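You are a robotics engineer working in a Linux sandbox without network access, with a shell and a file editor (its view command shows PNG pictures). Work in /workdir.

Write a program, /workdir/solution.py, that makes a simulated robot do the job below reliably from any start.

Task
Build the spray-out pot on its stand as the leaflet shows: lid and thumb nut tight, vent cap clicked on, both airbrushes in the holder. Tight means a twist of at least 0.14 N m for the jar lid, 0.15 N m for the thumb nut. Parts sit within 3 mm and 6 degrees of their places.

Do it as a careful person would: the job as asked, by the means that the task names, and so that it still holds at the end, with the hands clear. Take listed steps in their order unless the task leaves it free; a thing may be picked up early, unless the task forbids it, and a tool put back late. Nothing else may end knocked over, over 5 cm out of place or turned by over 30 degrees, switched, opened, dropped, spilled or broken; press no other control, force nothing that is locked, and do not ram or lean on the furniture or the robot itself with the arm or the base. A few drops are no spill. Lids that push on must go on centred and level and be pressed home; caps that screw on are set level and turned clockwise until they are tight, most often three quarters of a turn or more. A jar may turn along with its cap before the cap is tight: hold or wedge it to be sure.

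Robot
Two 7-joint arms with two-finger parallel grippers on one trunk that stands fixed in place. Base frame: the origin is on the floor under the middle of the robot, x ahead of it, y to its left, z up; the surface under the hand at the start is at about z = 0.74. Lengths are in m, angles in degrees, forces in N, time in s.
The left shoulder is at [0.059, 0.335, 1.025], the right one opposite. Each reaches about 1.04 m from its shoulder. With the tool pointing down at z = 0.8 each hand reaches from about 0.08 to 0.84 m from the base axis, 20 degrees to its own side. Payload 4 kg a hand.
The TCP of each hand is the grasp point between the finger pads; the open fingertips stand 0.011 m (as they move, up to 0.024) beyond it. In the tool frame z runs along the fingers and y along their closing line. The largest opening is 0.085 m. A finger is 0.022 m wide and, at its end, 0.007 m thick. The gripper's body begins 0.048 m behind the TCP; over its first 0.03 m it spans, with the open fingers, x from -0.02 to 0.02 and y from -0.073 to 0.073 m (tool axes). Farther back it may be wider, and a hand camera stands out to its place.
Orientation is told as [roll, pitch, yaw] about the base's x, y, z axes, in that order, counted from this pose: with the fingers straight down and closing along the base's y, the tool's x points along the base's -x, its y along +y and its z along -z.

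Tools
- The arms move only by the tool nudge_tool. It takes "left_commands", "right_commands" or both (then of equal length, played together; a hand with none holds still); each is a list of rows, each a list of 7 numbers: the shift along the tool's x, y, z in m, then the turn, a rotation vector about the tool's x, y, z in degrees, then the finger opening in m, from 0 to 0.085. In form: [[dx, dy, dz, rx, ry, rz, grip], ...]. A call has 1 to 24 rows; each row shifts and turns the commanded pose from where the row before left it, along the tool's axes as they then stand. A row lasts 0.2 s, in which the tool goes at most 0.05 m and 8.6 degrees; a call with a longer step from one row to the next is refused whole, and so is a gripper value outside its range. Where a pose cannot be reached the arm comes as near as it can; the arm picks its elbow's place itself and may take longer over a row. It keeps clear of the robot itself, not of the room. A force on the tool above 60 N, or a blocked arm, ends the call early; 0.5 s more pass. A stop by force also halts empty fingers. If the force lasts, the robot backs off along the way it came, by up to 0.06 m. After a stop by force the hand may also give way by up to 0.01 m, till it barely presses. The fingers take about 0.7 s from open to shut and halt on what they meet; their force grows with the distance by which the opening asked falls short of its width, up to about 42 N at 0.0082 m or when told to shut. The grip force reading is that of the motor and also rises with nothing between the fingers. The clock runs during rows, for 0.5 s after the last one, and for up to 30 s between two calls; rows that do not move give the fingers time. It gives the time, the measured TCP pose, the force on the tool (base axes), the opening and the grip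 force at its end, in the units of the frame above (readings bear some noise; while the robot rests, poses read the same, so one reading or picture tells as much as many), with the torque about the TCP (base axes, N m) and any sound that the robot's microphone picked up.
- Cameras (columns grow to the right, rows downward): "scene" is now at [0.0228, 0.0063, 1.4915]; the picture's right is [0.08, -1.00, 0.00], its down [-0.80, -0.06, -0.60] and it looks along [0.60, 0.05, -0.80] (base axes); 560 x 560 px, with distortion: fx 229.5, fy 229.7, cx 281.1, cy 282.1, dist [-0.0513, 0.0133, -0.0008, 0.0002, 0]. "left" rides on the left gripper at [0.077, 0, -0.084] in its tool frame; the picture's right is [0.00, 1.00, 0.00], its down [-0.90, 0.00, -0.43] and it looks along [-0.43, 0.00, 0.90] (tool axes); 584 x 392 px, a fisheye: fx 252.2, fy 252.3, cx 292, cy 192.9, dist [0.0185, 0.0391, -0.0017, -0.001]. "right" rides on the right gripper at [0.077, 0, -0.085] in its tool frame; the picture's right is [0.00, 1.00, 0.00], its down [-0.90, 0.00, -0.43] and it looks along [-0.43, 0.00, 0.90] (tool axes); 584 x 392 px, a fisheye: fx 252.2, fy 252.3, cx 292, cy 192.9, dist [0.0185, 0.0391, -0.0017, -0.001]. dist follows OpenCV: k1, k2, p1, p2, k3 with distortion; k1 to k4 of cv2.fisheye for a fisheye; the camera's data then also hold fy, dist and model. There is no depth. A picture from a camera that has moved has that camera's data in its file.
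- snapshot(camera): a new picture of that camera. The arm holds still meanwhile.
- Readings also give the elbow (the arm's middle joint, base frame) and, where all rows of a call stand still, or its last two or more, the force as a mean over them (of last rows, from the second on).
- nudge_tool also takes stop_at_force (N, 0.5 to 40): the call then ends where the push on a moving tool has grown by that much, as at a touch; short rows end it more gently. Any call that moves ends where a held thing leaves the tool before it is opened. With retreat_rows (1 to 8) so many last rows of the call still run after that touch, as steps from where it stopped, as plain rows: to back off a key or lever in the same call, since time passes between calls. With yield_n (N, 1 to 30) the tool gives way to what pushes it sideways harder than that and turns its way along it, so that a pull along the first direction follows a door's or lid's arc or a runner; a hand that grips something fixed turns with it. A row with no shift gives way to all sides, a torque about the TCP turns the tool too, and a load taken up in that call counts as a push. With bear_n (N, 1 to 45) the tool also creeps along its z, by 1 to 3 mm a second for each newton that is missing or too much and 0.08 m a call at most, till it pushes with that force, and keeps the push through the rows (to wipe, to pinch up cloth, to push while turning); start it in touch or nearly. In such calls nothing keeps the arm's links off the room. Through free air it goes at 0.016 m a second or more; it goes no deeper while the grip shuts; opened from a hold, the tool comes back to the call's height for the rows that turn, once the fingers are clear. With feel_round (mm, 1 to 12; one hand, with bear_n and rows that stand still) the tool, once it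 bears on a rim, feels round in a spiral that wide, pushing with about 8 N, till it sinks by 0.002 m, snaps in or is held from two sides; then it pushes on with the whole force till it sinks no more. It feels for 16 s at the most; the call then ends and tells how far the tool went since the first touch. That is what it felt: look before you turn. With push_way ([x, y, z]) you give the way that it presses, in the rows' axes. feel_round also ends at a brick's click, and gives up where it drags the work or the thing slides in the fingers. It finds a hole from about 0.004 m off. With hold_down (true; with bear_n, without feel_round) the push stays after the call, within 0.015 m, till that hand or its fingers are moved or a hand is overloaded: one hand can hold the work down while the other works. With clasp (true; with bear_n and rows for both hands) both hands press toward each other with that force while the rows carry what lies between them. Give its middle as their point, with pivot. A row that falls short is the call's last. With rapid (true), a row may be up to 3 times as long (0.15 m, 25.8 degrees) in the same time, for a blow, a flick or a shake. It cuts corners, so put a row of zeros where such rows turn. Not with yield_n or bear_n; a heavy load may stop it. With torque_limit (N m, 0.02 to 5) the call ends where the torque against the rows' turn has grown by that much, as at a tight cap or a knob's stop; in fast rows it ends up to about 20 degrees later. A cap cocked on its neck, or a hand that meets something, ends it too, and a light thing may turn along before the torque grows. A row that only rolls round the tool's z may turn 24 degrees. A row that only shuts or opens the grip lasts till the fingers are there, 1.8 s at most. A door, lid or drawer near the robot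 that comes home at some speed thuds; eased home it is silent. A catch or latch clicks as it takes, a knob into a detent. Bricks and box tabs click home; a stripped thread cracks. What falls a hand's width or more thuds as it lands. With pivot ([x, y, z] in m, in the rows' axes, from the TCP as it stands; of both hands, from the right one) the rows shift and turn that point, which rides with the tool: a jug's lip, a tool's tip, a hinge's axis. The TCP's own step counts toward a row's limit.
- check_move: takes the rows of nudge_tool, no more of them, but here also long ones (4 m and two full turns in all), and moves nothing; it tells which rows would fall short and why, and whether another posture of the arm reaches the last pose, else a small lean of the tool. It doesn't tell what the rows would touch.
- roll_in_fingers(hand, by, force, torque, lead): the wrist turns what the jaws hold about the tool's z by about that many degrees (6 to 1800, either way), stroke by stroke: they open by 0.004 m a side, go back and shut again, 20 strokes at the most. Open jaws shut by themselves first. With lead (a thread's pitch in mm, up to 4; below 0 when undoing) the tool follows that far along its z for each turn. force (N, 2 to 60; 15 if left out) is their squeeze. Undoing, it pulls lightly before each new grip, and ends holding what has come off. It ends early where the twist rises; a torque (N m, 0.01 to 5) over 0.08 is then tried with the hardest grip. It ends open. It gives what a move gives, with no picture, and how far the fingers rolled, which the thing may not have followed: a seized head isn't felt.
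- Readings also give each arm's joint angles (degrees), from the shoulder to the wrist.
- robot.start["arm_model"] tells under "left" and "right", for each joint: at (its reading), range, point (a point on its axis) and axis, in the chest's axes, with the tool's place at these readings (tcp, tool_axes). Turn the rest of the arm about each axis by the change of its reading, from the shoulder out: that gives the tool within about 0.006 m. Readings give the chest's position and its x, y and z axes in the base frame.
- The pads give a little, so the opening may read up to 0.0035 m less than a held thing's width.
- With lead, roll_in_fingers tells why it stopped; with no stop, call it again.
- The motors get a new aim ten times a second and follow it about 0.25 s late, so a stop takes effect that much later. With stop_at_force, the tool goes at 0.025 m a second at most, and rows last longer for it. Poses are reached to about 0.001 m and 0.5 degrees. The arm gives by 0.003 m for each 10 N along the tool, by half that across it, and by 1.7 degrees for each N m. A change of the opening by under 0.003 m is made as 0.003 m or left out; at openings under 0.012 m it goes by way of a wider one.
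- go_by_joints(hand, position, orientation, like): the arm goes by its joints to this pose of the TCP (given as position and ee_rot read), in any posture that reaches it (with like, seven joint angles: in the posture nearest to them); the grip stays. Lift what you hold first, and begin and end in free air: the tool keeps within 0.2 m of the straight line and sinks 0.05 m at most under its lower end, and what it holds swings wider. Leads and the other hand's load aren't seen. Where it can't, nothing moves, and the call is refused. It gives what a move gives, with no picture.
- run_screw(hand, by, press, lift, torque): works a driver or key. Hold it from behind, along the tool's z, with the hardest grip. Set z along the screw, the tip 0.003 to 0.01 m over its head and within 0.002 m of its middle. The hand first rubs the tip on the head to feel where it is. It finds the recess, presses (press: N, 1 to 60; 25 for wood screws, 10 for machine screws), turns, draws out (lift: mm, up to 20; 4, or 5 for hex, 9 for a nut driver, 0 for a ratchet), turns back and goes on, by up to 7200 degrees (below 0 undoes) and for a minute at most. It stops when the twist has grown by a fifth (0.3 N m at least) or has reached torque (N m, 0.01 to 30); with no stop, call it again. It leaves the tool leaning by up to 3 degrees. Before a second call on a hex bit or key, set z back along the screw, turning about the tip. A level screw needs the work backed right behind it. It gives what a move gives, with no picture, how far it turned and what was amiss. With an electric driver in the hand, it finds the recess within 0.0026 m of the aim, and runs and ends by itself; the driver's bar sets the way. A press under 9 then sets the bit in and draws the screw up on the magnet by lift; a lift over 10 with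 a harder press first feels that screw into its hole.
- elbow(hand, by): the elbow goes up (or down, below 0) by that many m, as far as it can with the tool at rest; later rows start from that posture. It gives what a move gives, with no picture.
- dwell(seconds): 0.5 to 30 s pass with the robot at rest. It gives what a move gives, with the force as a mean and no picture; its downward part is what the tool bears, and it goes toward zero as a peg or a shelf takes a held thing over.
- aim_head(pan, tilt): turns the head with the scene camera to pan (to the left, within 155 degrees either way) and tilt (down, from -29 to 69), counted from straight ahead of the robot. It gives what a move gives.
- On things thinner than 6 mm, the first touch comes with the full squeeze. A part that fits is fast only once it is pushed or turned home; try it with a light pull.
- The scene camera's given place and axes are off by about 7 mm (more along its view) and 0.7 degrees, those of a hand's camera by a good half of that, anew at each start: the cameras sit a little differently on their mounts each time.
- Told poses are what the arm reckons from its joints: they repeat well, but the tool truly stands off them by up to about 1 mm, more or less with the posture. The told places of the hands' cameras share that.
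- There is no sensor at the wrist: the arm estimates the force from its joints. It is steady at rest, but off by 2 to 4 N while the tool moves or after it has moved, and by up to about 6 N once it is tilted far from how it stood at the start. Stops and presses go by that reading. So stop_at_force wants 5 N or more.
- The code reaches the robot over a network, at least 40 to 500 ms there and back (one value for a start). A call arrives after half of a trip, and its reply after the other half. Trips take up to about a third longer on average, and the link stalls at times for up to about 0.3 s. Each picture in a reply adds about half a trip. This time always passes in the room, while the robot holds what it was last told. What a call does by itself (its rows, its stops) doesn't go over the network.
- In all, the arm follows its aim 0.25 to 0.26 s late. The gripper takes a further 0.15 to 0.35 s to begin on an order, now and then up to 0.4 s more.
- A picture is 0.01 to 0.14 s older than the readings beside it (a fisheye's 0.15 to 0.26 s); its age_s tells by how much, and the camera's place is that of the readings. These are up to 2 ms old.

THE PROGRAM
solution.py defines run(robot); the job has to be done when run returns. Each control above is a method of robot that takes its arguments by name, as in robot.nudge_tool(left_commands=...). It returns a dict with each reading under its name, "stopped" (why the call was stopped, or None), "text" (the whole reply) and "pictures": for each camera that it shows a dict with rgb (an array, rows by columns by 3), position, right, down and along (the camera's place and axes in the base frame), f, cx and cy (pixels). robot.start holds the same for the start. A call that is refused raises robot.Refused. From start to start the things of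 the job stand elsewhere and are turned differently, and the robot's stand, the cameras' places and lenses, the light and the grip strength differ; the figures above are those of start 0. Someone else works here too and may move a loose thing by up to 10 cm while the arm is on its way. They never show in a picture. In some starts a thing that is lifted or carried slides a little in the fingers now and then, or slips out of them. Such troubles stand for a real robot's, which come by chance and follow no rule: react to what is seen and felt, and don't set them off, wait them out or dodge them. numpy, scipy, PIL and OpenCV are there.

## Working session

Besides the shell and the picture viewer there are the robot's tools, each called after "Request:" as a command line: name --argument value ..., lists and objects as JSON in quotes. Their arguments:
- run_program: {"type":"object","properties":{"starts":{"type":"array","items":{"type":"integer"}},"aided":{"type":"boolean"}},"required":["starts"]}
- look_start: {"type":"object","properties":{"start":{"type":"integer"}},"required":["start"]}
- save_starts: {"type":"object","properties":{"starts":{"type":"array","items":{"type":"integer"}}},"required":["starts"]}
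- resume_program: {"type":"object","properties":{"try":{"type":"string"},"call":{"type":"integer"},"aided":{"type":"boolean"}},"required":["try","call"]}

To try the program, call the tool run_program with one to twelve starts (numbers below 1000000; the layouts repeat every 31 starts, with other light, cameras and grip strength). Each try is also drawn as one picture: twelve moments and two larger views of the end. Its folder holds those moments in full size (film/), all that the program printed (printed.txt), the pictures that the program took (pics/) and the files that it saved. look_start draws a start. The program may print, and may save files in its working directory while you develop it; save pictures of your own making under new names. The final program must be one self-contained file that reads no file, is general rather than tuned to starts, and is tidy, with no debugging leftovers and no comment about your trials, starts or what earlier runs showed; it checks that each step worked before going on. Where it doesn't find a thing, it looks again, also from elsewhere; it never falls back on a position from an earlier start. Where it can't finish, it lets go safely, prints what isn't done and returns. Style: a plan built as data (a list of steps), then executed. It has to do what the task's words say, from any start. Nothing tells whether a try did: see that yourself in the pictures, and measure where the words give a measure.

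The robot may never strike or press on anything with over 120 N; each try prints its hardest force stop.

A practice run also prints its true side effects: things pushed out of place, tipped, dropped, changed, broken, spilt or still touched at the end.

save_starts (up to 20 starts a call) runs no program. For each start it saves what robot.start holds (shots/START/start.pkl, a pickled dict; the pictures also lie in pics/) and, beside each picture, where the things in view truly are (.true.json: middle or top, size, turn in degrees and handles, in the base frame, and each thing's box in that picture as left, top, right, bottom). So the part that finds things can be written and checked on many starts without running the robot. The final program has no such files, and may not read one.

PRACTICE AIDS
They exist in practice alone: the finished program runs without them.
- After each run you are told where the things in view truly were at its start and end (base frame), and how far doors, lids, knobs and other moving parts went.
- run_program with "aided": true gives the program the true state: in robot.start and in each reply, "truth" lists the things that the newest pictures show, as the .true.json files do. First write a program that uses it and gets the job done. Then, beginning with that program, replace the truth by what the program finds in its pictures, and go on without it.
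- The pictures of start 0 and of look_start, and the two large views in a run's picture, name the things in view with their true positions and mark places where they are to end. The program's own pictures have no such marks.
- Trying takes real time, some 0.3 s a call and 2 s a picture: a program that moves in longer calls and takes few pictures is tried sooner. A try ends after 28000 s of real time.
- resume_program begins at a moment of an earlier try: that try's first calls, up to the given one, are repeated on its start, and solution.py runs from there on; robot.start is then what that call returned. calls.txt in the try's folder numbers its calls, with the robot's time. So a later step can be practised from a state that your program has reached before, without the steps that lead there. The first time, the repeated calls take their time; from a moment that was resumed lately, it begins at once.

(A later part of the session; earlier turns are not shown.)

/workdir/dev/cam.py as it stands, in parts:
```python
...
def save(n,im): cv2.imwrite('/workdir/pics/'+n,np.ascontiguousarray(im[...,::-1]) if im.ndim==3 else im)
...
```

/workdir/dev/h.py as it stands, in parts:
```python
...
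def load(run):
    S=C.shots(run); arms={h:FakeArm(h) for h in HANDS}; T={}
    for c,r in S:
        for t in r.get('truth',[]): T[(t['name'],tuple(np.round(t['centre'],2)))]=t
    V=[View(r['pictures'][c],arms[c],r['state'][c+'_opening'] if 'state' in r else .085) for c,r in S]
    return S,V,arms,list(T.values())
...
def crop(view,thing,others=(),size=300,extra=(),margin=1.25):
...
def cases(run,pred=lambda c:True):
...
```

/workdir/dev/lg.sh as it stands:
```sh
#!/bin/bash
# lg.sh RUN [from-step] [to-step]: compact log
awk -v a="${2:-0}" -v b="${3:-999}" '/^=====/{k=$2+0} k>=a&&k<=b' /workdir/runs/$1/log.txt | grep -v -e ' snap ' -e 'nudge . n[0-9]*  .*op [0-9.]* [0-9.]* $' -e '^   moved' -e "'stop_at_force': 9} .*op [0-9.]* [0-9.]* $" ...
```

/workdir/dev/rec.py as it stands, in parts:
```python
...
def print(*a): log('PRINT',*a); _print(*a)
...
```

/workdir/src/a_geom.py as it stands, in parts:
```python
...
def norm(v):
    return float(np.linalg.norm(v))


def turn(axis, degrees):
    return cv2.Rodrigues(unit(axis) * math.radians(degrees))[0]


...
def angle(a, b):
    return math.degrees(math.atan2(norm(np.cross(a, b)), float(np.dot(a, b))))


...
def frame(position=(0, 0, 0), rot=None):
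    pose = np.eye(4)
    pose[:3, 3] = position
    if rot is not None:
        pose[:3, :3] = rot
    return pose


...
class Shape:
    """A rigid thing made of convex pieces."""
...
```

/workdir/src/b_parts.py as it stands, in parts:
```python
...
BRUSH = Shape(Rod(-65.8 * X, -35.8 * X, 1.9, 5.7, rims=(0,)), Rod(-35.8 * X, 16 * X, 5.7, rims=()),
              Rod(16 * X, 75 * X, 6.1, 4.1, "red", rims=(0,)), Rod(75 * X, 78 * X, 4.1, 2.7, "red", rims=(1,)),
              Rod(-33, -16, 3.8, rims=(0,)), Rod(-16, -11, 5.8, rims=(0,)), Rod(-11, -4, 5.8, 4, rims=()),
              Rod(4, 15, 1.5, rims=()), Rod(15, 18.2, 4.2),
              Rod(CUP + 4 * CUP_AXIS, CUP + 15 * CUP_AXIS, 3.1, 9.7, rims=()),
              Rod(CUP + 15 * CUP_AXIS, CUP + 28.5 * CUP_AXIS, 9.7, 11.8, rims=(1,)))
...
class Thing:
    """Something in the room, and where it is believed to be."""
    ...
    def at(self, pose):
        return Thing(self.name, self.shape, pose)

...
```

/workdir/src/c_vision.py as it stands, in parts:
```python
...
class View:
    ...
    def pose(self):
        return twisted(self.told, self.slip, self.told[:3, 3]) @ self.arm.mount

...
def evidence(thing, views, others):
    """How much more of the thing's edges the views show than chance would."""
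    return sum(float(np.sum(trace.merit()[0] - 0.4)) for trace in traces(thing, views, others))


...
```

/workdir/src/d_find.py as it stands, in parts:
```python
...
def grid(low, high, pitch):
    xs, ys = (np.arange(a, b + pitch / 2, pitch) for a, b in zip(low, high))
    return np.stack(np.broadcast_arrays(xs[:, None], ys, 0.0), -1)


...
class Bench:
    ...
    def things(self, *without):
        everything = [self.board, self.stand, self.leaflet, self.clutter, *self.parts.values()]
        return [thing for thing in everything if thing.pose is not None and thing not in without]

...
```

```bash
cd /workdir; ls runs | tail -25; W=230 bash dev/lg.sh 022_start14 6 6 | head -40; echo ......; W=230 bash dev/lg.sh 022_start14 12 12 | head -60
```

```text
004_start0
005_start12
005_start5
006_start12
007_start14
008_start0
008_start13
008_start15
008_start7
009_start7
010_start13
010_start3
010_start7
011_start7
012_start7
013_start7
014_start7
015_start7
016_start7
017_start7
018_start7
019_start7
020_start7
021_start14
022_start14
===== 6 189 t 431.0
CHOOSE filter left cost 0.5 open 0.044 take-tilt 0 give-tilt 0 tool [ 0.   0.  31.4]
SHOWS ['pick'] filter True [0.59] [681.5 182.  745.4] tilt 0.1 yaw 5.2 err [ 0.5  1.  -0.7] true tilt 0 yaw 16.0
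SHOWS ['insert'] filter False [0.09, 0.0] [562.5  13.4 861.5] tilt 0.3 yaw -29.8 err [ 0.4  0.3 -0.6] true tilt 0 yaw -19.0
PRINT set the filter into the lid: the filter is not seen where it should be
CHOOSE filter left cost 0.1 open 0.000 take-tilt 0 give-tilt 0 tool [ 0.   0.  31.4]
  #210 t477.9 nudge l n14 {'stop_at_force': 6} [0.5637, 0.1347, 0.7771] [0.1, 0.1, 60.0] F [-1.9, 0.9, 1.1] op 0.0216 30.5 stopped in row 14 (left hand): TOUCH
FIND filter True [563.8 133.7 745.4] tilt 0.0 yaw 0.5 [0.64, 0.35, 0.35] err [-0.2 -0.3 -0.7] true tilt 0 yaw 11.0 3.1s
CHOOSE filter left cost 0.6 open 0.044 take-tilt 0 give-tilt 0 tool [ 0.   0.  31.4]
SHOWS ['pick'] filter True [0.62] [564.  134.6 745.4] tilt 0.1 yaw 0.5 err [-0.   0.6 -0.7] true tilt 0 yaw 11.0
SHOWS ['insert'] filter False [0.09, 0.01] [562.5  13.5 861.2] tilt 0.2 yaw -30.3 err [0.5 0.5 0.1] true tilt 0 yaw -21.0
PRINT set the filter into the lid: the filter is not seen where it should be
CHOOSE filter left cost 0.1 open 0.000 take-tilt 0 give-tilt 0 tool [ 0.   0.  31.4]
  #245 t549.4 nudge l n14 {'stop_at_force': 6} [0.563, 0.1358, 0.7768] [0.1, 0.1, 60.2] F [0.1, -0.2, 0.3] op 0.0216 30.7 stopped in row 14 (left hand): TOUCH
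FIND filter True [562.8 135.  745.4] tilt 0.0 yaw 0.1 [0.63, 0.35, 0.35] err [-0.2  0.  -0.7] true tilt 0 yaw 10.0 2.0s
CHOOSE filter left cost 0.6 open 0.044 take-tilt 0 give-tilt 0 tool [ 0.   0.  31.4]
SHOWS ['pick'] filter True [0.73] [562.2 135.6 745.4] tilt 0.1 yaw 0.1 err [-0.7  0.6 -0.7] true tilt 0 yaw 10.0
SHOWS ['insert'] filter True [0.38, 0.42] [561.7  14.3 861.6] tilt 0.2 yaw 0.0 err [-0.3  0.3 -0.5] true tilt 0 yaw 10.0
  #277 t609.6 nudge l n7 {'stop_at_force': 6} [0.5639, 0.013, 0.8776] [0.1, -0.5, 150.9] F [-2.8, 0.9, 3.7] op 0.0219 30.8 stopped in row 6 (left hand): TOUCH
  #278 t627.1 nudge l n8 {'bear_n': 10, 'feel_round': 3} [0.564, 0.0122, 0.8731] [0.1, -0.1, 151.7] F [-1.6, 2.0, 8.5] op 0.0219 30.8 the left tool went since the first touch: [-0.0004, 0.0, -0.0045]
  #279 t629.5 nudge l n8 {'bear_n': 4} [0.563, 0.0121, 0.8732] [0.3, -0.4, 150.8] F [-0.8, 1.2, 4.9] op 0.0219 30.5 
INSERTED filter proud -1.1
SHOWS ['check'] filter True [0.82, 0.73] [562.4  13.1 842.1] tilt 0.9 yaw 0.8 err [-0.5  0.9 -1. ] true tilt 0 yaw 10.0
CHECK filter True [-0.6  0.3 -1.5]
......
===== 12 446 t 1095.1
CHOOSE first airbrush right cost 1.4 open 0.034 take-tilt 4 give-tilt 10 tool [ 6.1 -0.  16.7]
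SHOWS ['pick'] first airbrush True [0.66] [ 560.2 -292.1  780. ] tilt 6.4 yaw -11.7 err [ 0.3  0.7 -0.8] true tilt 8 yaw -102.0
SHOWS ['insert'] first airbrush True [0.66, 0.62] [562.6 -67.9 903.8] tilt 1.2 yaw 0.4 err [-0.3  0.1 -0.6] true tilt 5 yaw -90.0
  #464 t1130.0 nudge r n13 {'stop_at_force': 6} [0.5734, -0.066, 0.9099] [0.3, -11.0, 178.2] F [-0.8, -0.9, -1.6] op 0.0124 31.1 stopped in row 5 (right hand): TOUCH
  #465 t1142.5 nudge r n8 {'bear_n': 10, 'feel_round': 3} [0.5739, -0.063, 0.8912] [-0.7, -12.4, 178.5] F [0.2, -1.9, 1.2] op 0.0124 30.5 the right tool went since the first touch: [0.0007, 0.0032, -0.0184] | stopped in row 8 (rig
  #466 t1144.9 nudge r n8 {'bear_n': 4} [0.574, -0.0627, 0.891] [-0.8, -12.3, 178.6] F [0.2, -1.6, 3.3] op 0.0124 30.8 
INSERTED first airbrush proud -0.4
SHOWS ['check'] first airbrush True [0.67, 0.63] [562.8 -63.7 873.9] tilt 5.4 yaw -1.7 err [ 0.   0.1 -1.2] true tilt 4 yaw -92.0
   JUMP first airbrush [-3.5 -1.7  0.3] [-4.6 -4.8 -0.1] 0.4s
CHECK first airbrush False [-1.3  1.2 -0.3]
CHOOSE first airbrush right cost 1.2 open 0.034 take-tilt 5 give-tilt 0 tool [ 4.   0.  15.1]
SHOWS ['pick'] first airbrush True [0.69] [562.7 -63.4 874. ] tilt 5.2 yaw -1.8 err [-0.1  0.3 -1.1] true tilt 4 yaw -92.0
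SHOWS ['insert'] first airbrush True [0.69, 0.72] [564.1 -64.6 902.5] tilt 0.4 yaw -0.3 err [ 0.2  0.4 -0. ] true tilt 3 yaw -90.0
  #490 t1187.2 nudge r n13 {'stop_at_force': 6} [0.5695, -0.0659, 0.8905] [0.5, 0.1, 179.0] F [-0.6, -1.6, -0.8] op 0.0121 30.9 stopped in row 13 (right hand): TOUCH
INSERTED first airbrush proud 0.4
SHOWS ['check'] first airbrush True [0.57, 0.57] [562.5 -64.2 873.7] tilt 28.0 yaw 0.3 err [-0.3 -0.9 -1.2] true tilt 4 yaw -90.0
   JUMP first airbrush [-2.4  1.2 -0.5] [-27.6  -3.9   0.1] 0.4s
CHECK first airbrush False [-1.6  0.6 -0.5]
CHOOSE first airbrush right cost 3.4 open 0.034 take-tilt 16 give-tilt 12 tool [19.  -3.1 14.8]
SHOWS ['pick'] first airbrush True [0.52] [562.5 -63.4 873.7] tilt 28.0 yaw -0.6 err [-0.3 -0.1 -1.2] true tilt 4 yaw -90.0
SHOWS ['insert'] first airbrush True [0.6, 0.64] [564.9 -64.6 903.6] tilt 0.5 yaw -0.8 err [ 0.   0.4 -1. ] true tilt 25 yaw -91.0
  #514 t1228.7 nudge r n13 {'stop_at_force': 6} [0.5836, -0.0707, 0.9027] [-12.1, 0.4, 179.5] F [3.0, -1.8, 1.8] op 0.0116 30.6 stopped in row 6 (right hand): TOUCH
  #515 t1235.6 nudge r n8 {'bear_n': 10, 'feel_round': 3} [0.584, -0.0649, 0.8841] [-16.4, -4.3, 178.2] F [0.6, -1.1, -0.1] op 0.0116 30.2 the right tool went since the first touch: [0.0006, 0.0055, -0.0177] | stopped in row 8 (ri
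  #516 t1238.0 nudge r n8 {'bear_n': 4} [0.5844, -0.064, 0.8837] [-16.6, -4.4, 178.3] F [0.5, -1.0, 3.6] op 0.0116 30.4 
INSERTED first airbrush proud -2.6
SHOWS ['check'] first airbrush False [0.0, 0.0] [565.6 -58.8 872.1] tilt 6.5 yaw -1.6 err [135.6  47.2 120. ] true tilt 79 yaw 162.0
PRINT set the first airbrush into the holder: the first airbrush is not seen where it should be
FIND first airbrush True [ 441.2 -102.1  750.4] tilt 80.3 yaw -134.1 [0.55, 0.46, 0.32] err [-0.   0.6 -0.5] true tilt 79 yaw 162.0 1.3s
CHOOSE first airbrush right cost 5.7 open 0.033 take-tilt 6 give-tilt 80 tool [ 32.  -18.9   3.3]
CHOOSE first airbrush right cost 3.7 open 0.033 take-tilt 8 give-tilt 75 tool [ 29.4 -20.2   5.4]
SHOWS ['pick'] first airbrush True [0.65] [ 440.6 -102.4  750.4] tilt 80.4 yaw -133.5 err [-0.6  0.2 -0.5] true tilt 79 yaw 162.0
SHOWS ['insert'] first airbrush True [0.45, 0.58] [563.8 -66.3 903.3] tilt 0.3 yaw -1.6 err [ 0.9  0.5 -0.2] true tilt 1 yaw -92.0
  #555 t1314.7 nudge r n13 {'stop_at_force': 6} [0.5982, -0.0857, 0.8772] [80.8, 0.4, 0.1] F [2.9, 2.4, 7.0] op 0.0116 31.6 
INSERTED first airbrush proud -4.1
SHOWS ['check'] first airbrush True [0.6, 0.72] [563.3 -63.5 874.3] tilt 5.7 yaw -1.4 err [ 0.5  0.2 -0.8] true tilt 4 yaw -92.0
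   JUMP first airbrush [-1.6  3.4  4. ] [-4.3 -3.9 -0.7] 0.4s
CHECK first airbrush False [-1.   1.9 -0.4]
CHOOSE first airbrush right cost 1.3 open 0.034 take-tilt 6 give-tilt 0 tool [ 4.   0.  15.1]
SHOWS ['pick'] first airbrush True [0.68] [562.9 -63.6 874.4] tilt 5.6 yaw -1.4 err [ 0.1  0.1 -0.7] true tilt 4 yaw -92.0
SHOWS ['insert'] first airbrush True [0.71, 0.75] [564.1 -64.9 903.2] tilt 0.6 yaw -0.5 err [ 0.1  0.1 -0.4] true tilt 1 yaw -91.0
  #580 t1359.6 nudge r n13 {'stop_at_force': 6} [0.5691, -0.067, 0.8903] [0.3, 0.0, 179.5] F [1.1, -1.6, 0.4] op 0.0121 30.5 stopped in row 13 (right hand): TOUCH
INSERTED first airbrush proud 0.6
SHOWS ['check'] first airbrush True [0.59, 0.59] [563.2 -63.  874.3] tilt 27.5 yaw -1.5 err [ 0.3  0.2 -0.7] true tilt 4 yaw -91.0
   JUMP first airbrush [-1.8  3.2 -0.3] [-27.4  -2.7  -1.8] 0.5s
CHECK first airbrush False [-1.1  1.9  0.1]
CHOOSE first airbrush right cost 3.1 open 0.034 take-tilt 16 give-tilt 12 tool [19.  -3.1 14.8]
SHOWS ['pick'] first airbrush True [0.53] [563.2 -63.2 874.3] tilt 27.5 yaw -1.4 err [ 0.3 -0.  -0.7] true tilt 4 yaw -91.0
SHOWS ['insert'] first airbrush True [0.56, 0.6] [564.2 -63.9 902. ] tilt 0.4 yaw -0.9 err [ 0.3  0.  -1.4] true tilt 25 yaw -91.0
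  #604 t1400.8 nudge r n13 {'stop_at_force': 6} [0.584, -0.0709, 0.9023] [-11.9, -0.5, 179.2] F [0.0, -2.1, -3.0] op 0.0116 30.1 stopped in row 8 (right hand): TOUCH
  #605 t1405.4 nudge r n8 {'bear_n': 10, 'feel_round': 3} [0.5844, -0.0647, 0.8847] [-14.8, -3.9, 177.9] F [-2.1, -0.2, -0.8] op 0.0116 31.0 the right tool went since the first touch: [0.0007, 0.0036, -0.0077] | stopped in row 8 (
  #606 t1407.9 nudge r n8 {'bear_n': 4} [0.5845, -0.0636, 0.8844] [-15.0, -4.0, 178.0] F [-2.6, -0.2, 3.3] op 0.0116 31.3 
INSERTED first airbrush proud -3.6
SHOWS ['check'] first airbrush False [0.0, 0.0] [564.7 -59.3 870.3] tilt 4.8 yaw -0.9 err [121.7 -19.3 116.4] true tilt 87 yaw 128.0
PRINT set the first airbrush into the holder: the first airbrush is not seen where it should be
FIND first airbrush True [453.5 -42.8 752.1] tilt 85.9 yaw 154.6 [0.53, 0.46, 0.28] err [-0.3  1.1 -0.6] true tilt 87 yaw 128.0 1.5s
CHOOSE first airbrush right cost 2.8 open 0.033 take-tilt 7 give-tilt 90 tool [ 42.  -19.1   0. ]
CHOOSE first airbrush right cost 2.8 open 0.033 take-tilt 7 give-tilt 90 tool [ 42.  -19.1   0. ]
SHOWS ['pick'] first airbrush True [0.69] [453.6 -42.9 752.1] tilt 86.0 yaw 154.5 err [-0.2  1.  -0.6] true tilt 87 yaw 128.0
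SHOWS ['insert'] first airbrush True [0.72, 0.62] [565.  -66.3 904. ] tilt 0.4 yaw -0.2 err [ 1.1  0.7 -0.6] true tilt 1 yaw -90.0
```

```bash
cd /workdir; cat dev/t8.py dev/replay.py dev/t10.py; ls pics | head -30; ls start0/pics
```

```text
from h import *
IM=[]
for run in sys.argv[2:]:
    for c,b,p,V in cases(run,lambda c:c['kind']=='shows' and c['part'] in sys.argv[1].split(',')):
        IM+=[crop(v,p,b.things(),300) for v in V[:3]]
C.save('o.png',C.grid(IM,6))
import os; os.environ['OMP_NUM_THREADS']='1'; os.environ['OPENBLAS_NUM_THREADS']='1'
import sys,pickle,cv2,numpy as np
def unpack(r):
    r=dict(r)
    if r.get('pictures'): r['pictures']={c:{**p,'rgb':cv2.imdecode(np.frombuffer(p['rgb'],np.uint8),1)} for c,p in r['pictures'].items()}
    return r
class Replay:
    class Refused(Exception): pass
    def __init__(s,run): s.c=pickle.load(open(f'/workdir/runs/{run}/calls.pkl','rb')); s.i=0; s.start=unpack(s.c[0][2])
    def __getattr__(s,name):
        def call(**kw):
            s.i+=1
            if s.i>=len(s.c) or s.c[s.i][0]!=name: raise RuntimeError(f'replay diverged at {s.i}')
            if isinstance(s.c[s.i][2],str): raise s.Refused(s.c[s.i][2])
            return unpack(s.c[s.i][2])
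        return call
if __name__=='__main__':
    sys.path.insert(0,'/workdir'); import solution
    d='/tmp/rp/'+sys.argv[1]; os.makedirs(d,exist_ok=True); os.chdir(d); solution.run(Replay(sys.argv[1]))
import sys,os
os.environ['OMP_NUM_THREADS']='1'
sys.path.insert(0,'/workdir'); import solution as S
from replay import Replay
import numpy as np
old=S.Worker.travel
def tr(w,arm,goal):
    try: return old(w,arm,goal)
    except S.Trouble:
        print('goal',goal[:3,3],goal[:3,2],arm.posture(goal),w.room(arm,goal))
        for h in (-.04,-.03,-.02,-.01,0,.01,.02,.04,.06,.1):
            p=S.shifted(goal,h*S.Z); print(h,round(w.room(arm,p)*1000,1),round(1000*S.clearance(arm.body(p),w.other(arm).body()),1))
        print("start",arm.posture(arm.aim),w.room(arm,arm.aim))
        for lv in (.05,.1):
            print([(round(w.room(arm,p)*1000),np.round(arm.posture(p),2).tolist()) for p in arm.way(arm.aim,arm.drawn_in(S.shifted(goal,lv*S.Z)),.06,30)])
        raise
S.Worker.travel=tr
os.makedirs('/tmp/rp/x',exist_ok=True); os.chdir('/tmp/rp/x'); S.run(Replay(sys.argv[1]))
grip.png
leaf.png
leaf2.png
o.png
o2.png
parts1.png
parts2.png
parts3.png
sv0.png
sv7.png
v.png
var.png
000_left.json
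000_left.png
000_right.json
000_right.png
000_scene.json
000_scene.png
```

```bash
cd /workdir/dev; cat > t12.py <<'E'
from h import *
IM=[]
for c,b,p,V in cases('022_start14',lambda c:c['kind']=='shows' and c['part']=='first airbrush' and 440<c['n']<520):
    print(c['n'],c['where'],len(V))
    IM+=[crop(v,p,b.things(),440,margin=1.05) for v in V[:2]] if len(V)==2 else []
C.save('o.png',C.grid(IM,4))
E
python3 t12.py
```

```text
451 ['put', 'pick'] 1
462 ['track', 'track'] 2
472 ['track', 'track'] 2
477 ['put', 'pick'] 1
488 ['track', 'track'] 2
496 ['track', 'track'] 2
501 ['put', 'pick'] 1
512 ['track', 'track'] 2
```

View /workdir/pics/o.png

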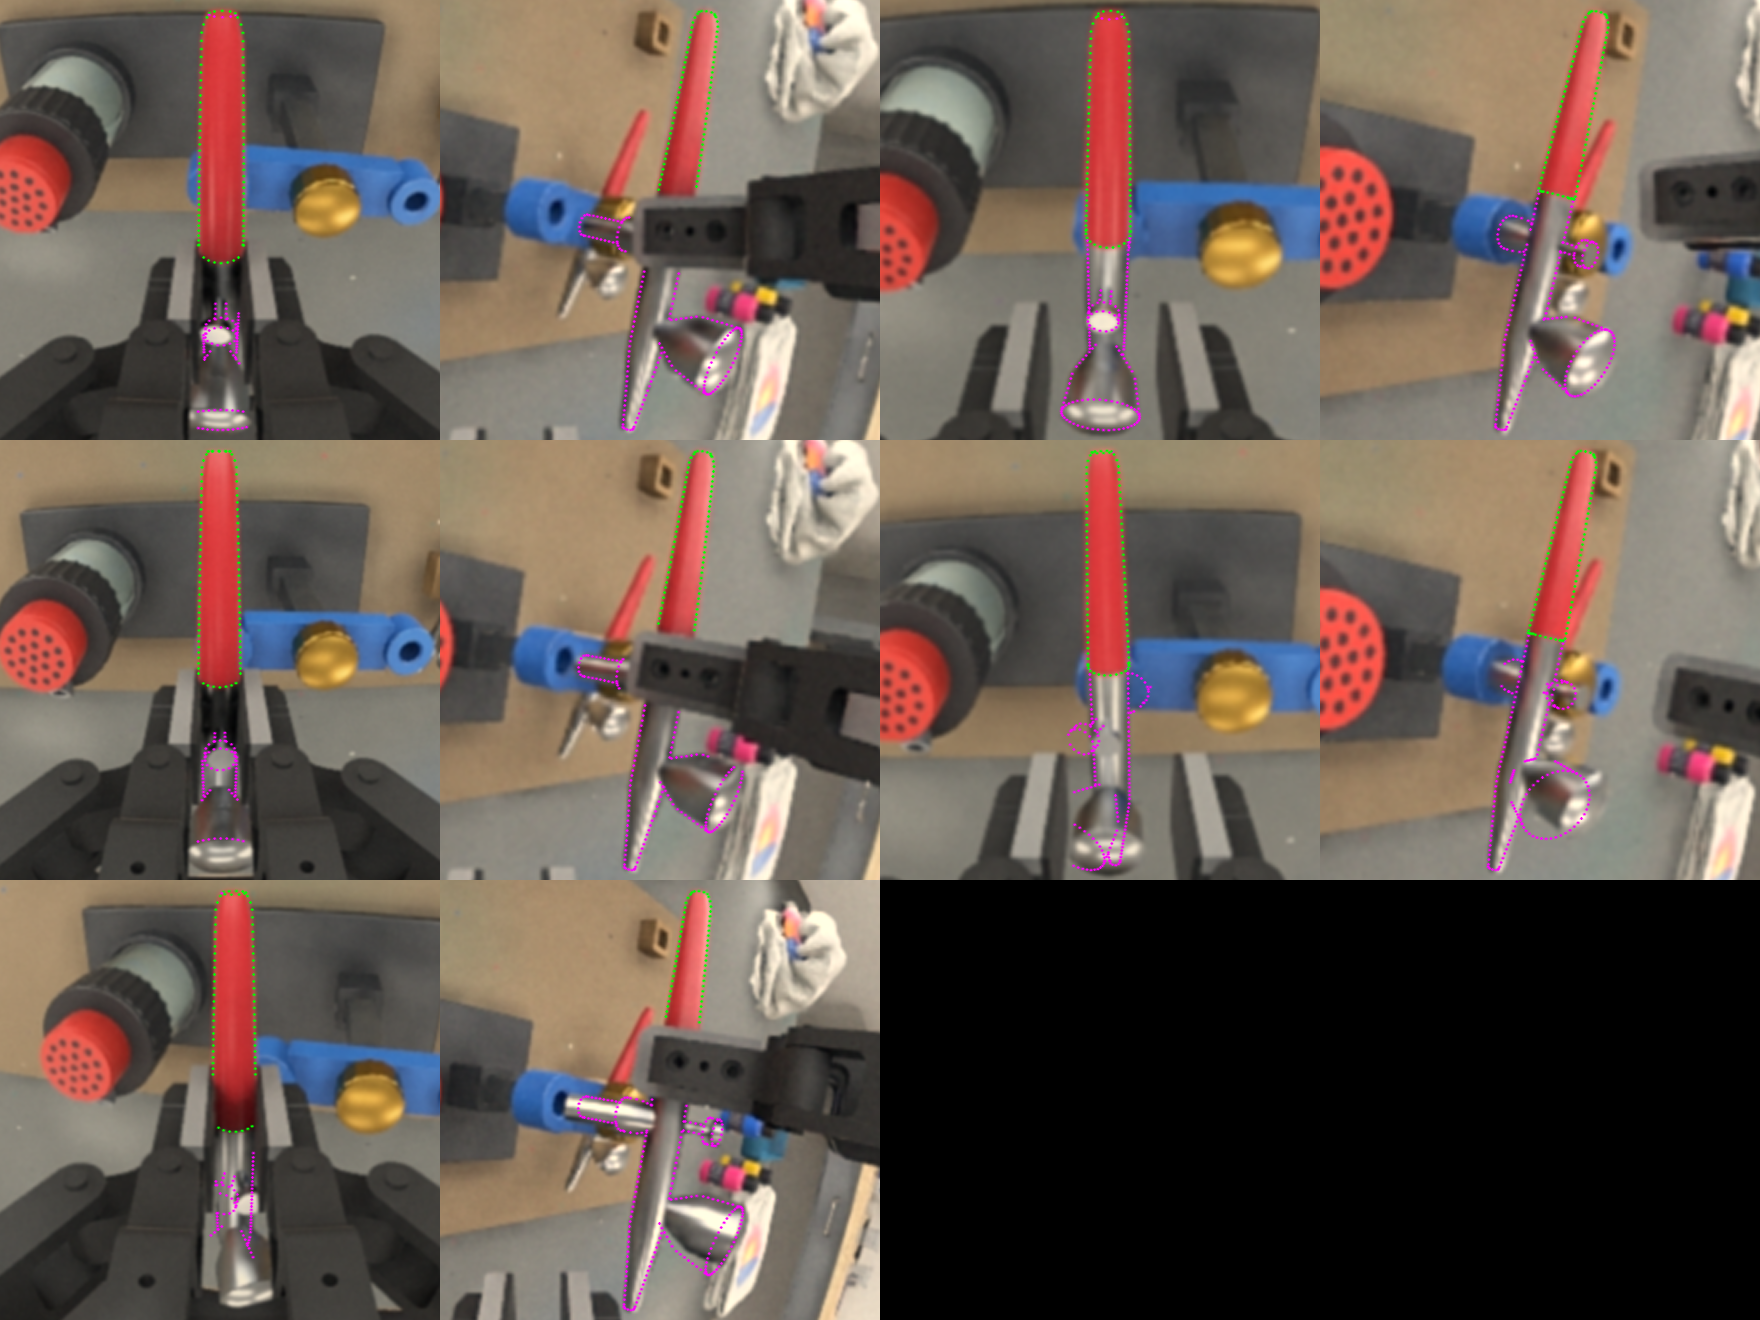

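View /workdir/pics/leaf.png

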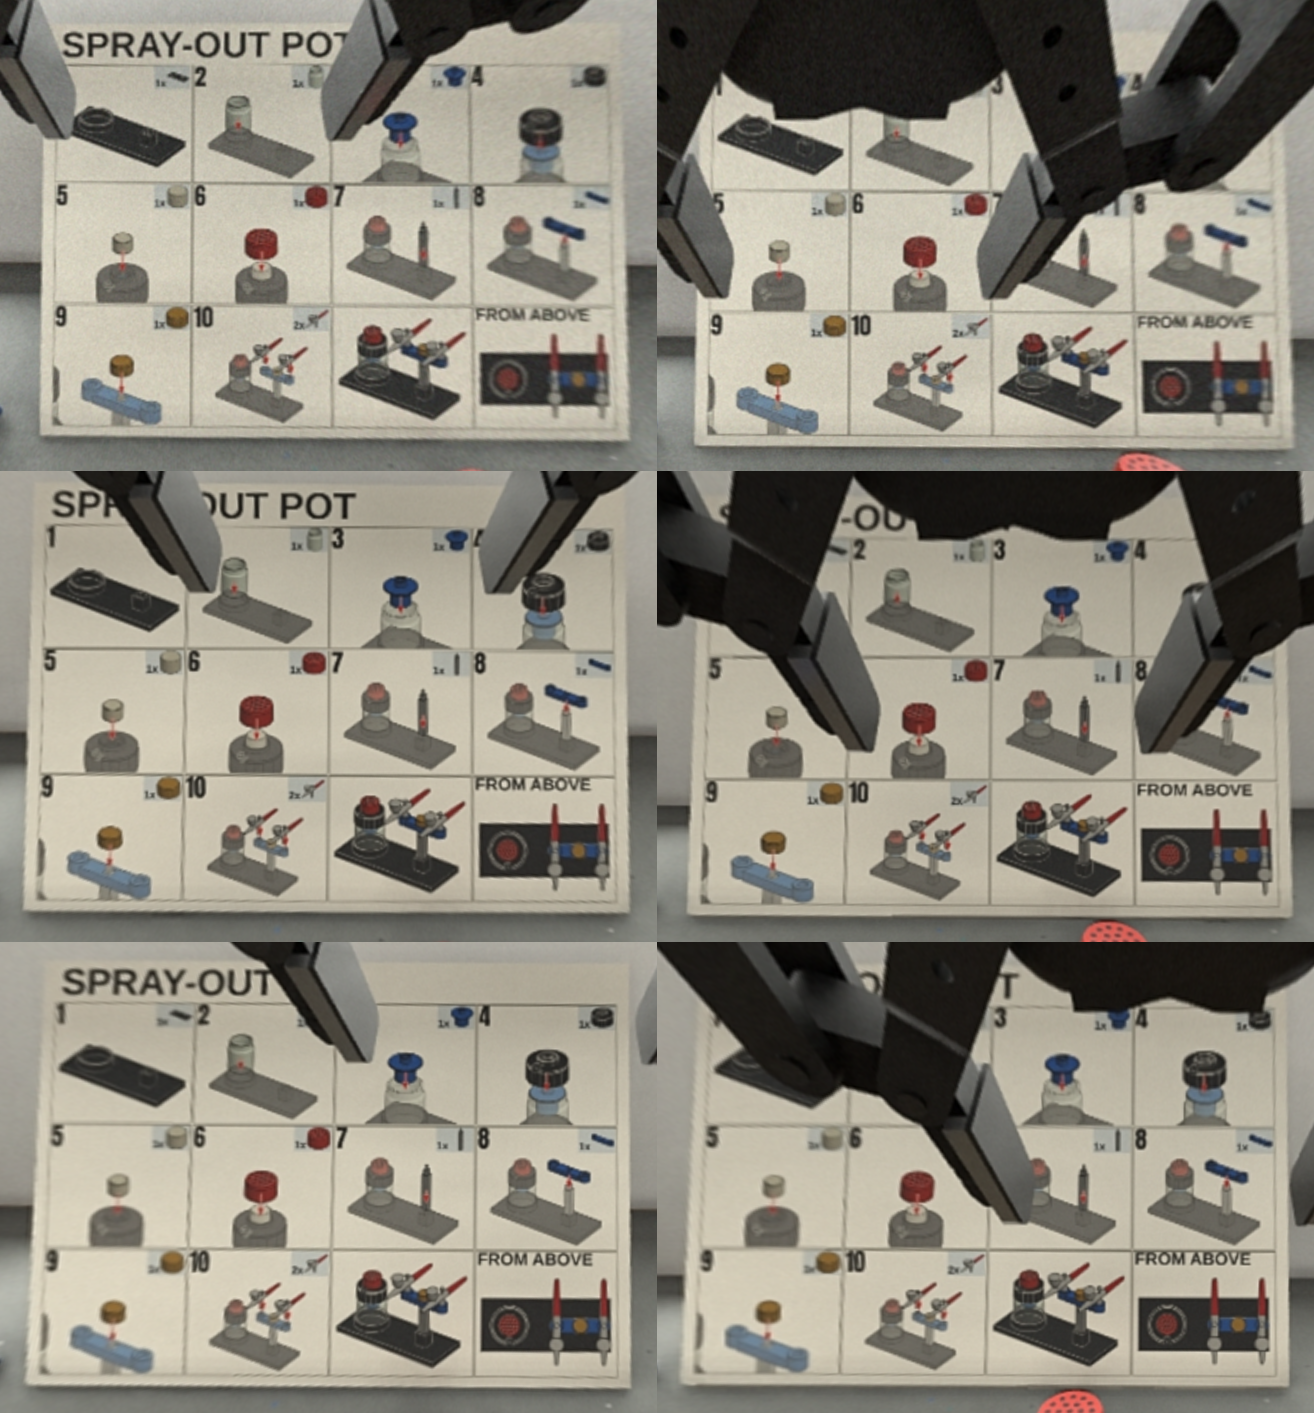

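```bash
cd /workdir/dev; cat > t13.py <<'E'
from h import *
import matplotlib; 
E
python3 t13.py 2>&1 | tail -1
cat > t13.py <<'E'
from h import *
FIT=Shape(*BRUSH.pieces[4:]); CUPS=Shape(*BRUSH.pieces[7:])
for run in sys.argv[1:]:
  for c,b,p,V in cases(run,lambda c:c['kind']=='shows' and 'airbrush' in c['part']):
    t=min([t for t in c['truth'] if 'airbrush' in t['name']],key=lambda t:norm(t['centre']-p.centre))
    if norm(t['centre']-p.centre)>.01: continue
    rolls=np.arange(-40,41,2); oth=b.things(p)
    ev=[evidence(Thing('f',FIT,q),V,oth+[p.at(q)]) for q in [p.pose@frame(rot=turn(X,r)) for r in rolls]]
    ev=np.array(ev); k=ev.argmax(); q=p.pose@frame(rot=turn(X,rolls[k]))
    sec=ev[np.abs(rolls-rolls[k])>7].max()
    print(c['n'],c['where'][-1],len(V),'was %.1f'%angle(p.pose[:3,2],Z),'roll',rolls[k],'new %.1f'%angle(q[:3,2],Z),'true',t['tilt'],'ev %.0f %.0f at0 %.0f'%(ev[k],sec,ev[20]))
E
python3 t13.py 022_start14 019_start7
```

```text
ModuleNotFoundError: No module named 'matplotlib'
451 pick 1 was 6.4 roll -2 new 6.6 true 8 ev 2 -23 at0 -11
462 track 2 was 1.2 roll -6 new 6.0 true 5 ev -7 -31 at0 -29
472 track 2 was 5.4 roll 0 new 5.4 true 4 ev -16 -57 at0 -16
477 pick 1 was 5.2 roll 0 new 5.2 true 4 ev 3 -32 at0 3
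488 track 2 was 0.4 roll 2 new 2.4 true 3 ev -5 -26 at0 -20
496 track 2 was 28.0 roll 24 new 5.6 true 4 ev -33 -54 at0 -61
501 pick 1 was 28.0 roll 28 new 4.1 true 4 ev -5 -28 at0 -43
512 track 2 was 0.5 roll 26 new 25.8 true 25 ev -7 -29 at0 -42
541 pick 1 was 80.4 roll -2 new 82.4 true 79 ev -10 -12 at0 -10
553 track 2 was 0.3 roll 0 new 0.3 true 1 ev -7 -54 at0 -7
561 track 2 was 5.7 roll 0 new 5.7 true 4 ev 16 -28 at0 16
567 pick 1 was 5.6 roll 0 new 5.6 true 4 ev 2 -32 at0 2
578 track 2 was 0.6 roll 0 new 0.6 true 1 ev -6 -23 at0 -6
586 track 2 was 27.5 roll 26 new 3.3 true 4 ev -10 -52 at0 -55
591 pick 1 was 27.5 roll 26 new 3.4 true 4 ev -0 -31 at0 -42
602 track 2 was 0.4 roll 26 new 26.0 true 25 ev -19 -28 at0 -49
631 pick 1 was 86.0 roll -2 new 88.0 true 87 ev -3 -20 at0 -6
643 track 2 was 0.4 roll 0 new 0.4 true 1 ev 9 -27 at0 9
206 pick 1 was 84.3 roll 2 new 86.3 true 81 ev -21 -24 at0 -21
218 sight 2 was 0.4 roll 0 new 0.4 true 2 ev -8 -38 at0 -8
226 check 2 was 1.1 roll 0 new 1.1 true 2 ev 1 -36 at0 1
233 pick 1 was 93.8 roll 2 new 95.8 true 95 ev -21 -24 at0 -25
244 sight 2 was 0.2 roll 0 new 0.2 true 1 ev 14 -59 at0 14
252 check 2 was 4.1 roll 0 new 4.1 true 4 ev 12 -54 at0 12
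257 pick 1 was 4.1 roll 0 new 4.1 true 4 ev 16 -33 at0 16
269 sight 2 was 0.6 roll 0 new 0.6 true 1 ev -8 -26 at0 -8
277 check 2 was 1.8 roll 0 new 1.8 true 1 ev -3 -56 at0 -3
```

```bash
cd /workdir; tail -n 75 runs/022_start14/log.txt | grep -v -e snap -e ^END | cut -c1-330 | head -30; python3 - <<'E'
import pickle
c=pickle.load(open('runs/022_start14/calls.pkl','rb'))
print(c[0][2]['arm_model']['right']['joints'] if 'joints' in c[0][2]['arm_model']['right'] else c[0][2]['arm_model']['right'])
for i,(n,kw,r) in enumerate(c):
    if isinstance(r,dict) and 'right_commands' in kw and (i>len(c)-50 and i<len(c)-25): print(i,r['right_position'],r['right_ee_rot'],r['right_joint angles'],r['right_elbow'])
E
```

```text
  #662 t1508.4 nudge r n1  [0.6057, -0.1163, 0.8734] [-89.3, 0.5, 178.4] F [2.4, -0.4, 2.8] T [-0.03, 0.0, 0.45] op 0.0228 0.1 
  #663 t1509.5 nudge r n3  [0.6053, -0.118, 0.8733] [-89.3, 0.5, 177.9] F [2.9, -0.8, 2.4] T [0.11, 0.01, 0.59] op 0.0228 0.1 right hand out of reach, approached as far as the arm can: row 1 (row 1: joint 1, 6 at its end (1 is at the shoulder); short by 0.009 m and 0.0 degrees)
PRINT set the first airbrush into the holder: the right arm was stopped: it fell short
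  #666 t1513.4 nudge r n1  [0.6053, -0.1178, 0.8735] [-89.3, 0.5, 177.9] F [3.0, -1.0, 2.2] T [0.15, -0.05, 0.63] op 0.0228 0.1 
  #667 t1514.4 nudge r n3  [0.6057, -0.1188, 0.8739] [-88.8, 0.5, 177.9] F [2.6, -0.4, 2.3] T [0.04, -0.13, 0.58] op 0.0228 0.1 right hand out of reach, approached as far as the arm can: row 1 (row 1: joint 1, 6 at its end (1 is at the shoulder); short by 0.009 m and 0.0 degrees)
PRINT set the first airbrush into the holder: the right arm was stopped: it fell short
PRINT FAILED set the first airbrush into the holder
===== 99 667 t 1514.4
  #670 t1518.2 nudge r n1  [0.6056, -0.1187, 0.8739] [-88.8, 0.5, 177.9] F [2.3, -0.5, 1.9] T [0.09, -0.13, 0.53] op 0.0228 0.0 
  #671 t1519.2 nudge r n2  [0.6052, -0.12, 0.8738] [-88.8, 0.5, 177.9] F [2.6, 0.0, 1.9] T [0.1, -0.05, 0.56] op 0.0228 0.1 right hand out of reach, approached as far as the arm can: row 1 (row 1: joint 1, 6 at its end (1 is at the shoulder); short by 0.009 m and 0.0 degrees)
PRINT free the hands: the right arm was stopped: it fell short
  #674 t1523.0 nudge r n1  [0.6052, -0.1199, 0.8739] [-88.8, 0.5, 177.9] F [2.7, 0.2, 2.0] T [0.08, -0.04, 0.56] op 0.0228 0.1 
  #675 t1524.0 nudge r n2  [0.6055, -0.1211, 0.8739] [-88.8, 0.5, 177.9] F [2.5, -0.3, 2.0] T [0.1, -0.05, 0.45] op 0.0228 0.1 right hand out of reach, approached as far as the arm can: row 1 (row 1: joint 1, 6 at its end (1 is at the shoulder); short by 0.009 m and 0.0 degrees)
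PRINT free the hands: the right arm was stopped: it fell short
  #678 t1527.8 nudge r n1  [0.6055, -0.121, 0.8739] [-88.8, 0.5, 177.9] F [2.5, -0.2, 1.9] T [0.11, -0.05, 0.46] op 0.0228 0.0 
  #679 t1528.8 nudge r n2  [0.6053, -0.1221, 0.8741] [-88.3, 0.5, 177.9] F [2.4, -0.2, 2.4] T [0.14, -0.19, 0.54] op 0.0228 0.0 right hand out of reach, approached as far as the arm can: row 1 (row 1: joint 1, 6 at its end (1 is at the shoulder); short by 0.009 m and 0.0 degrees)
PRINT free the hands: the right arm was stopped: it fell short
  #682 t1532.7 nudge r n1  [0.6053, -0.1221, 0.8741] [-88.3, 0.5, 177.9] F [2.5, 0.1, 2.5] T [0.11, -0.19, 0.56] op 0.0228 0.1 
  #683 t1533.7 nudge r n2  [0.6052, -0.1237, 0.8739] [-88.3, 0.5, 177.4] F [2.5, 0.1, 2.4] T [0.08, -0.08, 0.44] op 0.0228 0.2 right hand out of reach, approached as far as the arm can: row 1 (row 1: joint 1, 6 at its end (1 is at the shoulder); short by 0.009 m and 0.0 degrees)
PRINT free the hands: the right arm was stopped: it fell short
  #686 t1537.5 nudge r n1  [0.6051, -0.1236, 0.8738] [-88.3, 0.5, 177.4] F [2.6, 0.2, 2.4] T [0.08, -0.08, 0.44] op 0.0228 0.0 
  #687 t1538.8 nudge r n3  [0.6049, -0.1251, 0.8742] [-87.8, 0.5, 177.4] F [2.2, 0.7, 2.6] T [0.13, -0.06, 0.42] op 0.0228 0.0 right hand out of reach, approached as far as the arm can: row 1 (row 1: joint 1, 6 at its end (1 is at the shoulder); short by 0.005 m and 0.0 degrees)
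PRINT free the hands: the right arm was stopped: it fell short
  #690 t1542.8 nudge r n1  [0.605, -0.1251, 0.8743] [-87.8, 0.6, 177.4] F [1.9, 0.6, 2.6] T [0.12, -0.05, 0.38] op 0.0228 0.1 
  #691 t1543.8 nudge r n3  [0.6052, -0.1264, 0.8746] [-87.8, 0.6, 177.4] F [2.2, 0.8, 2.9] T [0.06, -0.05, 0.48] op 0.0228 0.0 right hand out of reach, approached as far as the arm can: row 1 (row 1: joint 1, 6 at its end (1 is at the shoulder); short by 0.005 m and 0.0 degrees)
PRINT free the hands: the right arm was stopped: it fell short
  #694 t1547.6 nudge r n1  [0.6052, -0.1263, 0.8745] [-87.8, 0.6, 177.4] F [2.2, 0.7, 2.9] T [0.06, -0.05, 0.48] op 0.0228 0.0 
  #695 t1548.8 nudge r n3  [0.605, -0.1281, 0.8743] [-87.4, 0.5, 176.9] F [2.7, 0.5, 2.8] T [-0.03, 0.06, 0.54] op 0.0228 0.0 right hand out of reach, approached as far as the arm can: row 1 (row 1: joint 1, 6 at its end (1 is at the shoulder); short by 0.005 m and 0.0 degrees)
PRINT free the hands: the right arm was stopped: it fell short
  #698 t1552.5 nudge r n1  [0.605, -0.1282, 0.8746] [-87.5, 0.5, 177.1] F [2.4, 0.3, 2.5] T [0.08, -0.03, 0.54] op 0.0228 0.1 
{'at': [-10.2, 17.0, -45.33, 85.01, 12.09, 82.97, 144.64], 'range': [[-175.0, 175.0], [-126.0, 126.0], [-175.0, 175.0], [2.0, 145.0], [-175.0, 175.0], [-117.0, 117.0], [-175.0, 175.0]], 'point': [[0.06, -0.33, -0.1284], [0.059, -0.3353, 0.0], [0.1185, -0.3525, 0.2012], [0.1755, -0.3582, 0.4037], [0.3408, -0.2333, 0.3797], [0.4265, -0.1724, 0.3668], [0.4265, -0.1721, 0.1993]], 'axis': [[0.0, 0.0, 1.0], [0.1771, 0.9842, 0.0], [-0.2878, 0.0518, -0.9563], [-0.5448, 0.8124, 0.208], [-0.8097, -0.5741, 0.1216], [-0.5784, 0.8157, 0.0], [-0.0006, -0.0005, 1.0]], 'slides': [False, False, False, False, False, False, False], 'tcp': [0.4266, -0.1721, 0.0573], 'tool_axes': [[-1.0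, 0.0003, -0.0006], [0.0003, 1.0, 0.0005], [0.0006, 0.0005, -1.0]]}
589 [0.6057, -0.1141, 0.8737] [-89.8, 0.5, 178.4] [-175.4, -76.1, -149.1, 79.9, -102.3, 117.4, 61.8] [0.4671, -0.28, 1.1219]
590 [0.6056, -0.1153, 0.8742] [-89.8, 0.5, 178.4] [-175.5, -76.2, -149.0, 79.8, -102.2, 117.5, 61.8] [0.467, -0.2811, 1.1219]
593 [0.6056, -0.1152, 0.8741] [-89.8, 0.5, 178.4] [-175.5, -76.2, -149.0, 79.8, -102.2, 117.5, 61.8] [0.467, -0.2811, 1.1219]
594 [0.6057, -0.1162, 0.8735] [-89.3, 0.5, 178.4] [-175.4, -76.0, -148.7, 79.9, -102.0, 117.3, 61.8] [0.4659, -0.2799, 1.1238]
597 [0.6057, -0.1163, 0.8734] [-89.3, 0.5, 178.4] [-175.4, -76.0, -148.7, 79.9, -102.0, 117.3, 61.8] [0.4661, -0.2801, 1.1229]
598 [0.6053, -0.118, 0.8733] [-89.3, 0.5, 177.9] [-175.5, -75.9, -148.6, 80.5, -102.2, 117.3, 62.1] [0.466, -0.2811, 1.1239]
601 [0.6053, -0.1178, 0.8735] [-89.3, 0.5, 177.9] [-175.5, -75.9, -148.6, 80.5, -102.2, 117.3, 62.1] [0.466, -0.2811, 1.1239]
602 [0.6057, -0.1188, 0.8739] [-88.8, 0.5, 177.9] [-175.4, -75.6, -148.2, 80.6, -102.0, 117.2, 62.0] [0.4662, -0.28, 1.1262]
605 [0.6056, -0.1187, 0.8739] [-88.8, 0.5, 177.9] [-175.4, -75.6, -148.3, 80.6, -102.0, 117.2, 62.0] [0.4662, -0.28, 1.1262]
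606 [0.6052, -0.12, 0.8738] [-88.8, 0.5, 177.9] [-175.5, -75.6, -148.2, 80.6, -101.9, 117.3, 62.1] [0.4659, -0.2812, 1.126]
609 [0.6052, -0.1199, 0.8739] [-88.8, 0.5, 177.9] [-175.5, -75.6, -148.2, 80.6, -101.9, 117.3, 62.1] [0.4659, -0.2812, 1.126]
610 [0.6055, -0.1211, 0.8739] [-88.8, 0.5, 177.9] [-175.6, -75.7, -148.1, 80.6, -101.9, 117.4, 62.1] [0.4659, -0.2812, 1.126]
```

```bash
cd /workdir; cat > dev/j.py <<'E'
import pickle,sys,numpy as np
for run in sys.argv[1:]:
    c=pickle.load(open(f'/workdir/runs/{run}/calls.pkl','rb'))
    for h in ('left','right'):
        J=[(i,r[h+'_position'],r[h+'_ee_rot'],r[h+'_joint angles']) for i,(n,kw,r) in enumerate(c) if isinstance(r,dict) and h+'_joint angles' in r]
        A=np.array([j[3] for j in J]); print(run,h,'min',A.min(0),'max',A.max(0))
        for a,b in zip(J,J[1:]):
            if a[3][1]*b[3][1]<0 or a[3][5]*b[3][5]<0: print('   flip',a,'\n     ->',b)
E
python3 dev/j.py 022_start14 021_start14 019_start7 020_start7
```

```text
022_start14 left min [-80.1   1.1 -71.   47.9 -80.1  13.1 -96.9] max [ 46.2  63.2  29.5 117.5  47.6  81.9 128.4]
022_start14 right min [-175.7  -81.8 -154.9   38.2 -102.3   18.1 -162.2] max [ 97.7  58.6  34.4 131.5  71.3 117.5 146.1]
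   flip (51, [0.5014, -0.0955, 0.9031], [-49.9, 0.5, 165.6], [-23.1, 38.3, -33.8, 117.3, -66.4, 29.7, 43.4]) 
     -> (52, [0.4244, -0.2217, 0.9607], [34.0, 11.8, -122.1], [-75.3, -23.6, -91.5, 131.5, -8.0, 18.1, 38.5])
021_start14 left min [-33.5   1.9 -33.4  47.7 -12.4  39.9 -16.4] max [ 38.   60.8  19.7 107.7  36.1  79.3 162. ]
021_start14 right min [ -40.5  -22.7  -45.3   54.5  -75.5   37.8 -113. ] max [ 87.4  55.5  82.8 117.5  73.8  88.2 144.6]
   flip (98, [0.3726, 0.1681, 0.9645], [47.9, 61.2, -141.0], [83.1, 53.0, -7.5, 80.5, 73.8, 88.2, -113.0]) 
     -> (99, [0.3598, -0.4202, 1.0297], [-0.3, 0.3, -70.1], [87.4, -22.7, 82.8, 108.7, 23.1, 75.8, 98.7])
019_start7 left min [ -42.5    3.3  -43.3   50.4  -75.3   55.5 -135.6] max [ 48.6  77.9   6.4 113.2  31.8 105.9 133.6]
019_start7 right min [-52.1   2.8 -38.4  57.1 -55.6  28.3  -2.2] max [ 37.7  74.9   3.2 114.2  19.2  73.5 126.3]
020_start7 left min [-19.1  30.4  -6.8 113.2 -61.1  55.8  44. ] max [-19.1  30.4  -6.8 113.2 -61.1  55.8  44. ]
020_start7 right min [  32.6   49.9   -8.4   59.4  -21.9   69.2 -140.2] max [48.1 51.4 26.9 60.5  6.5 71.5 -2.2]
```

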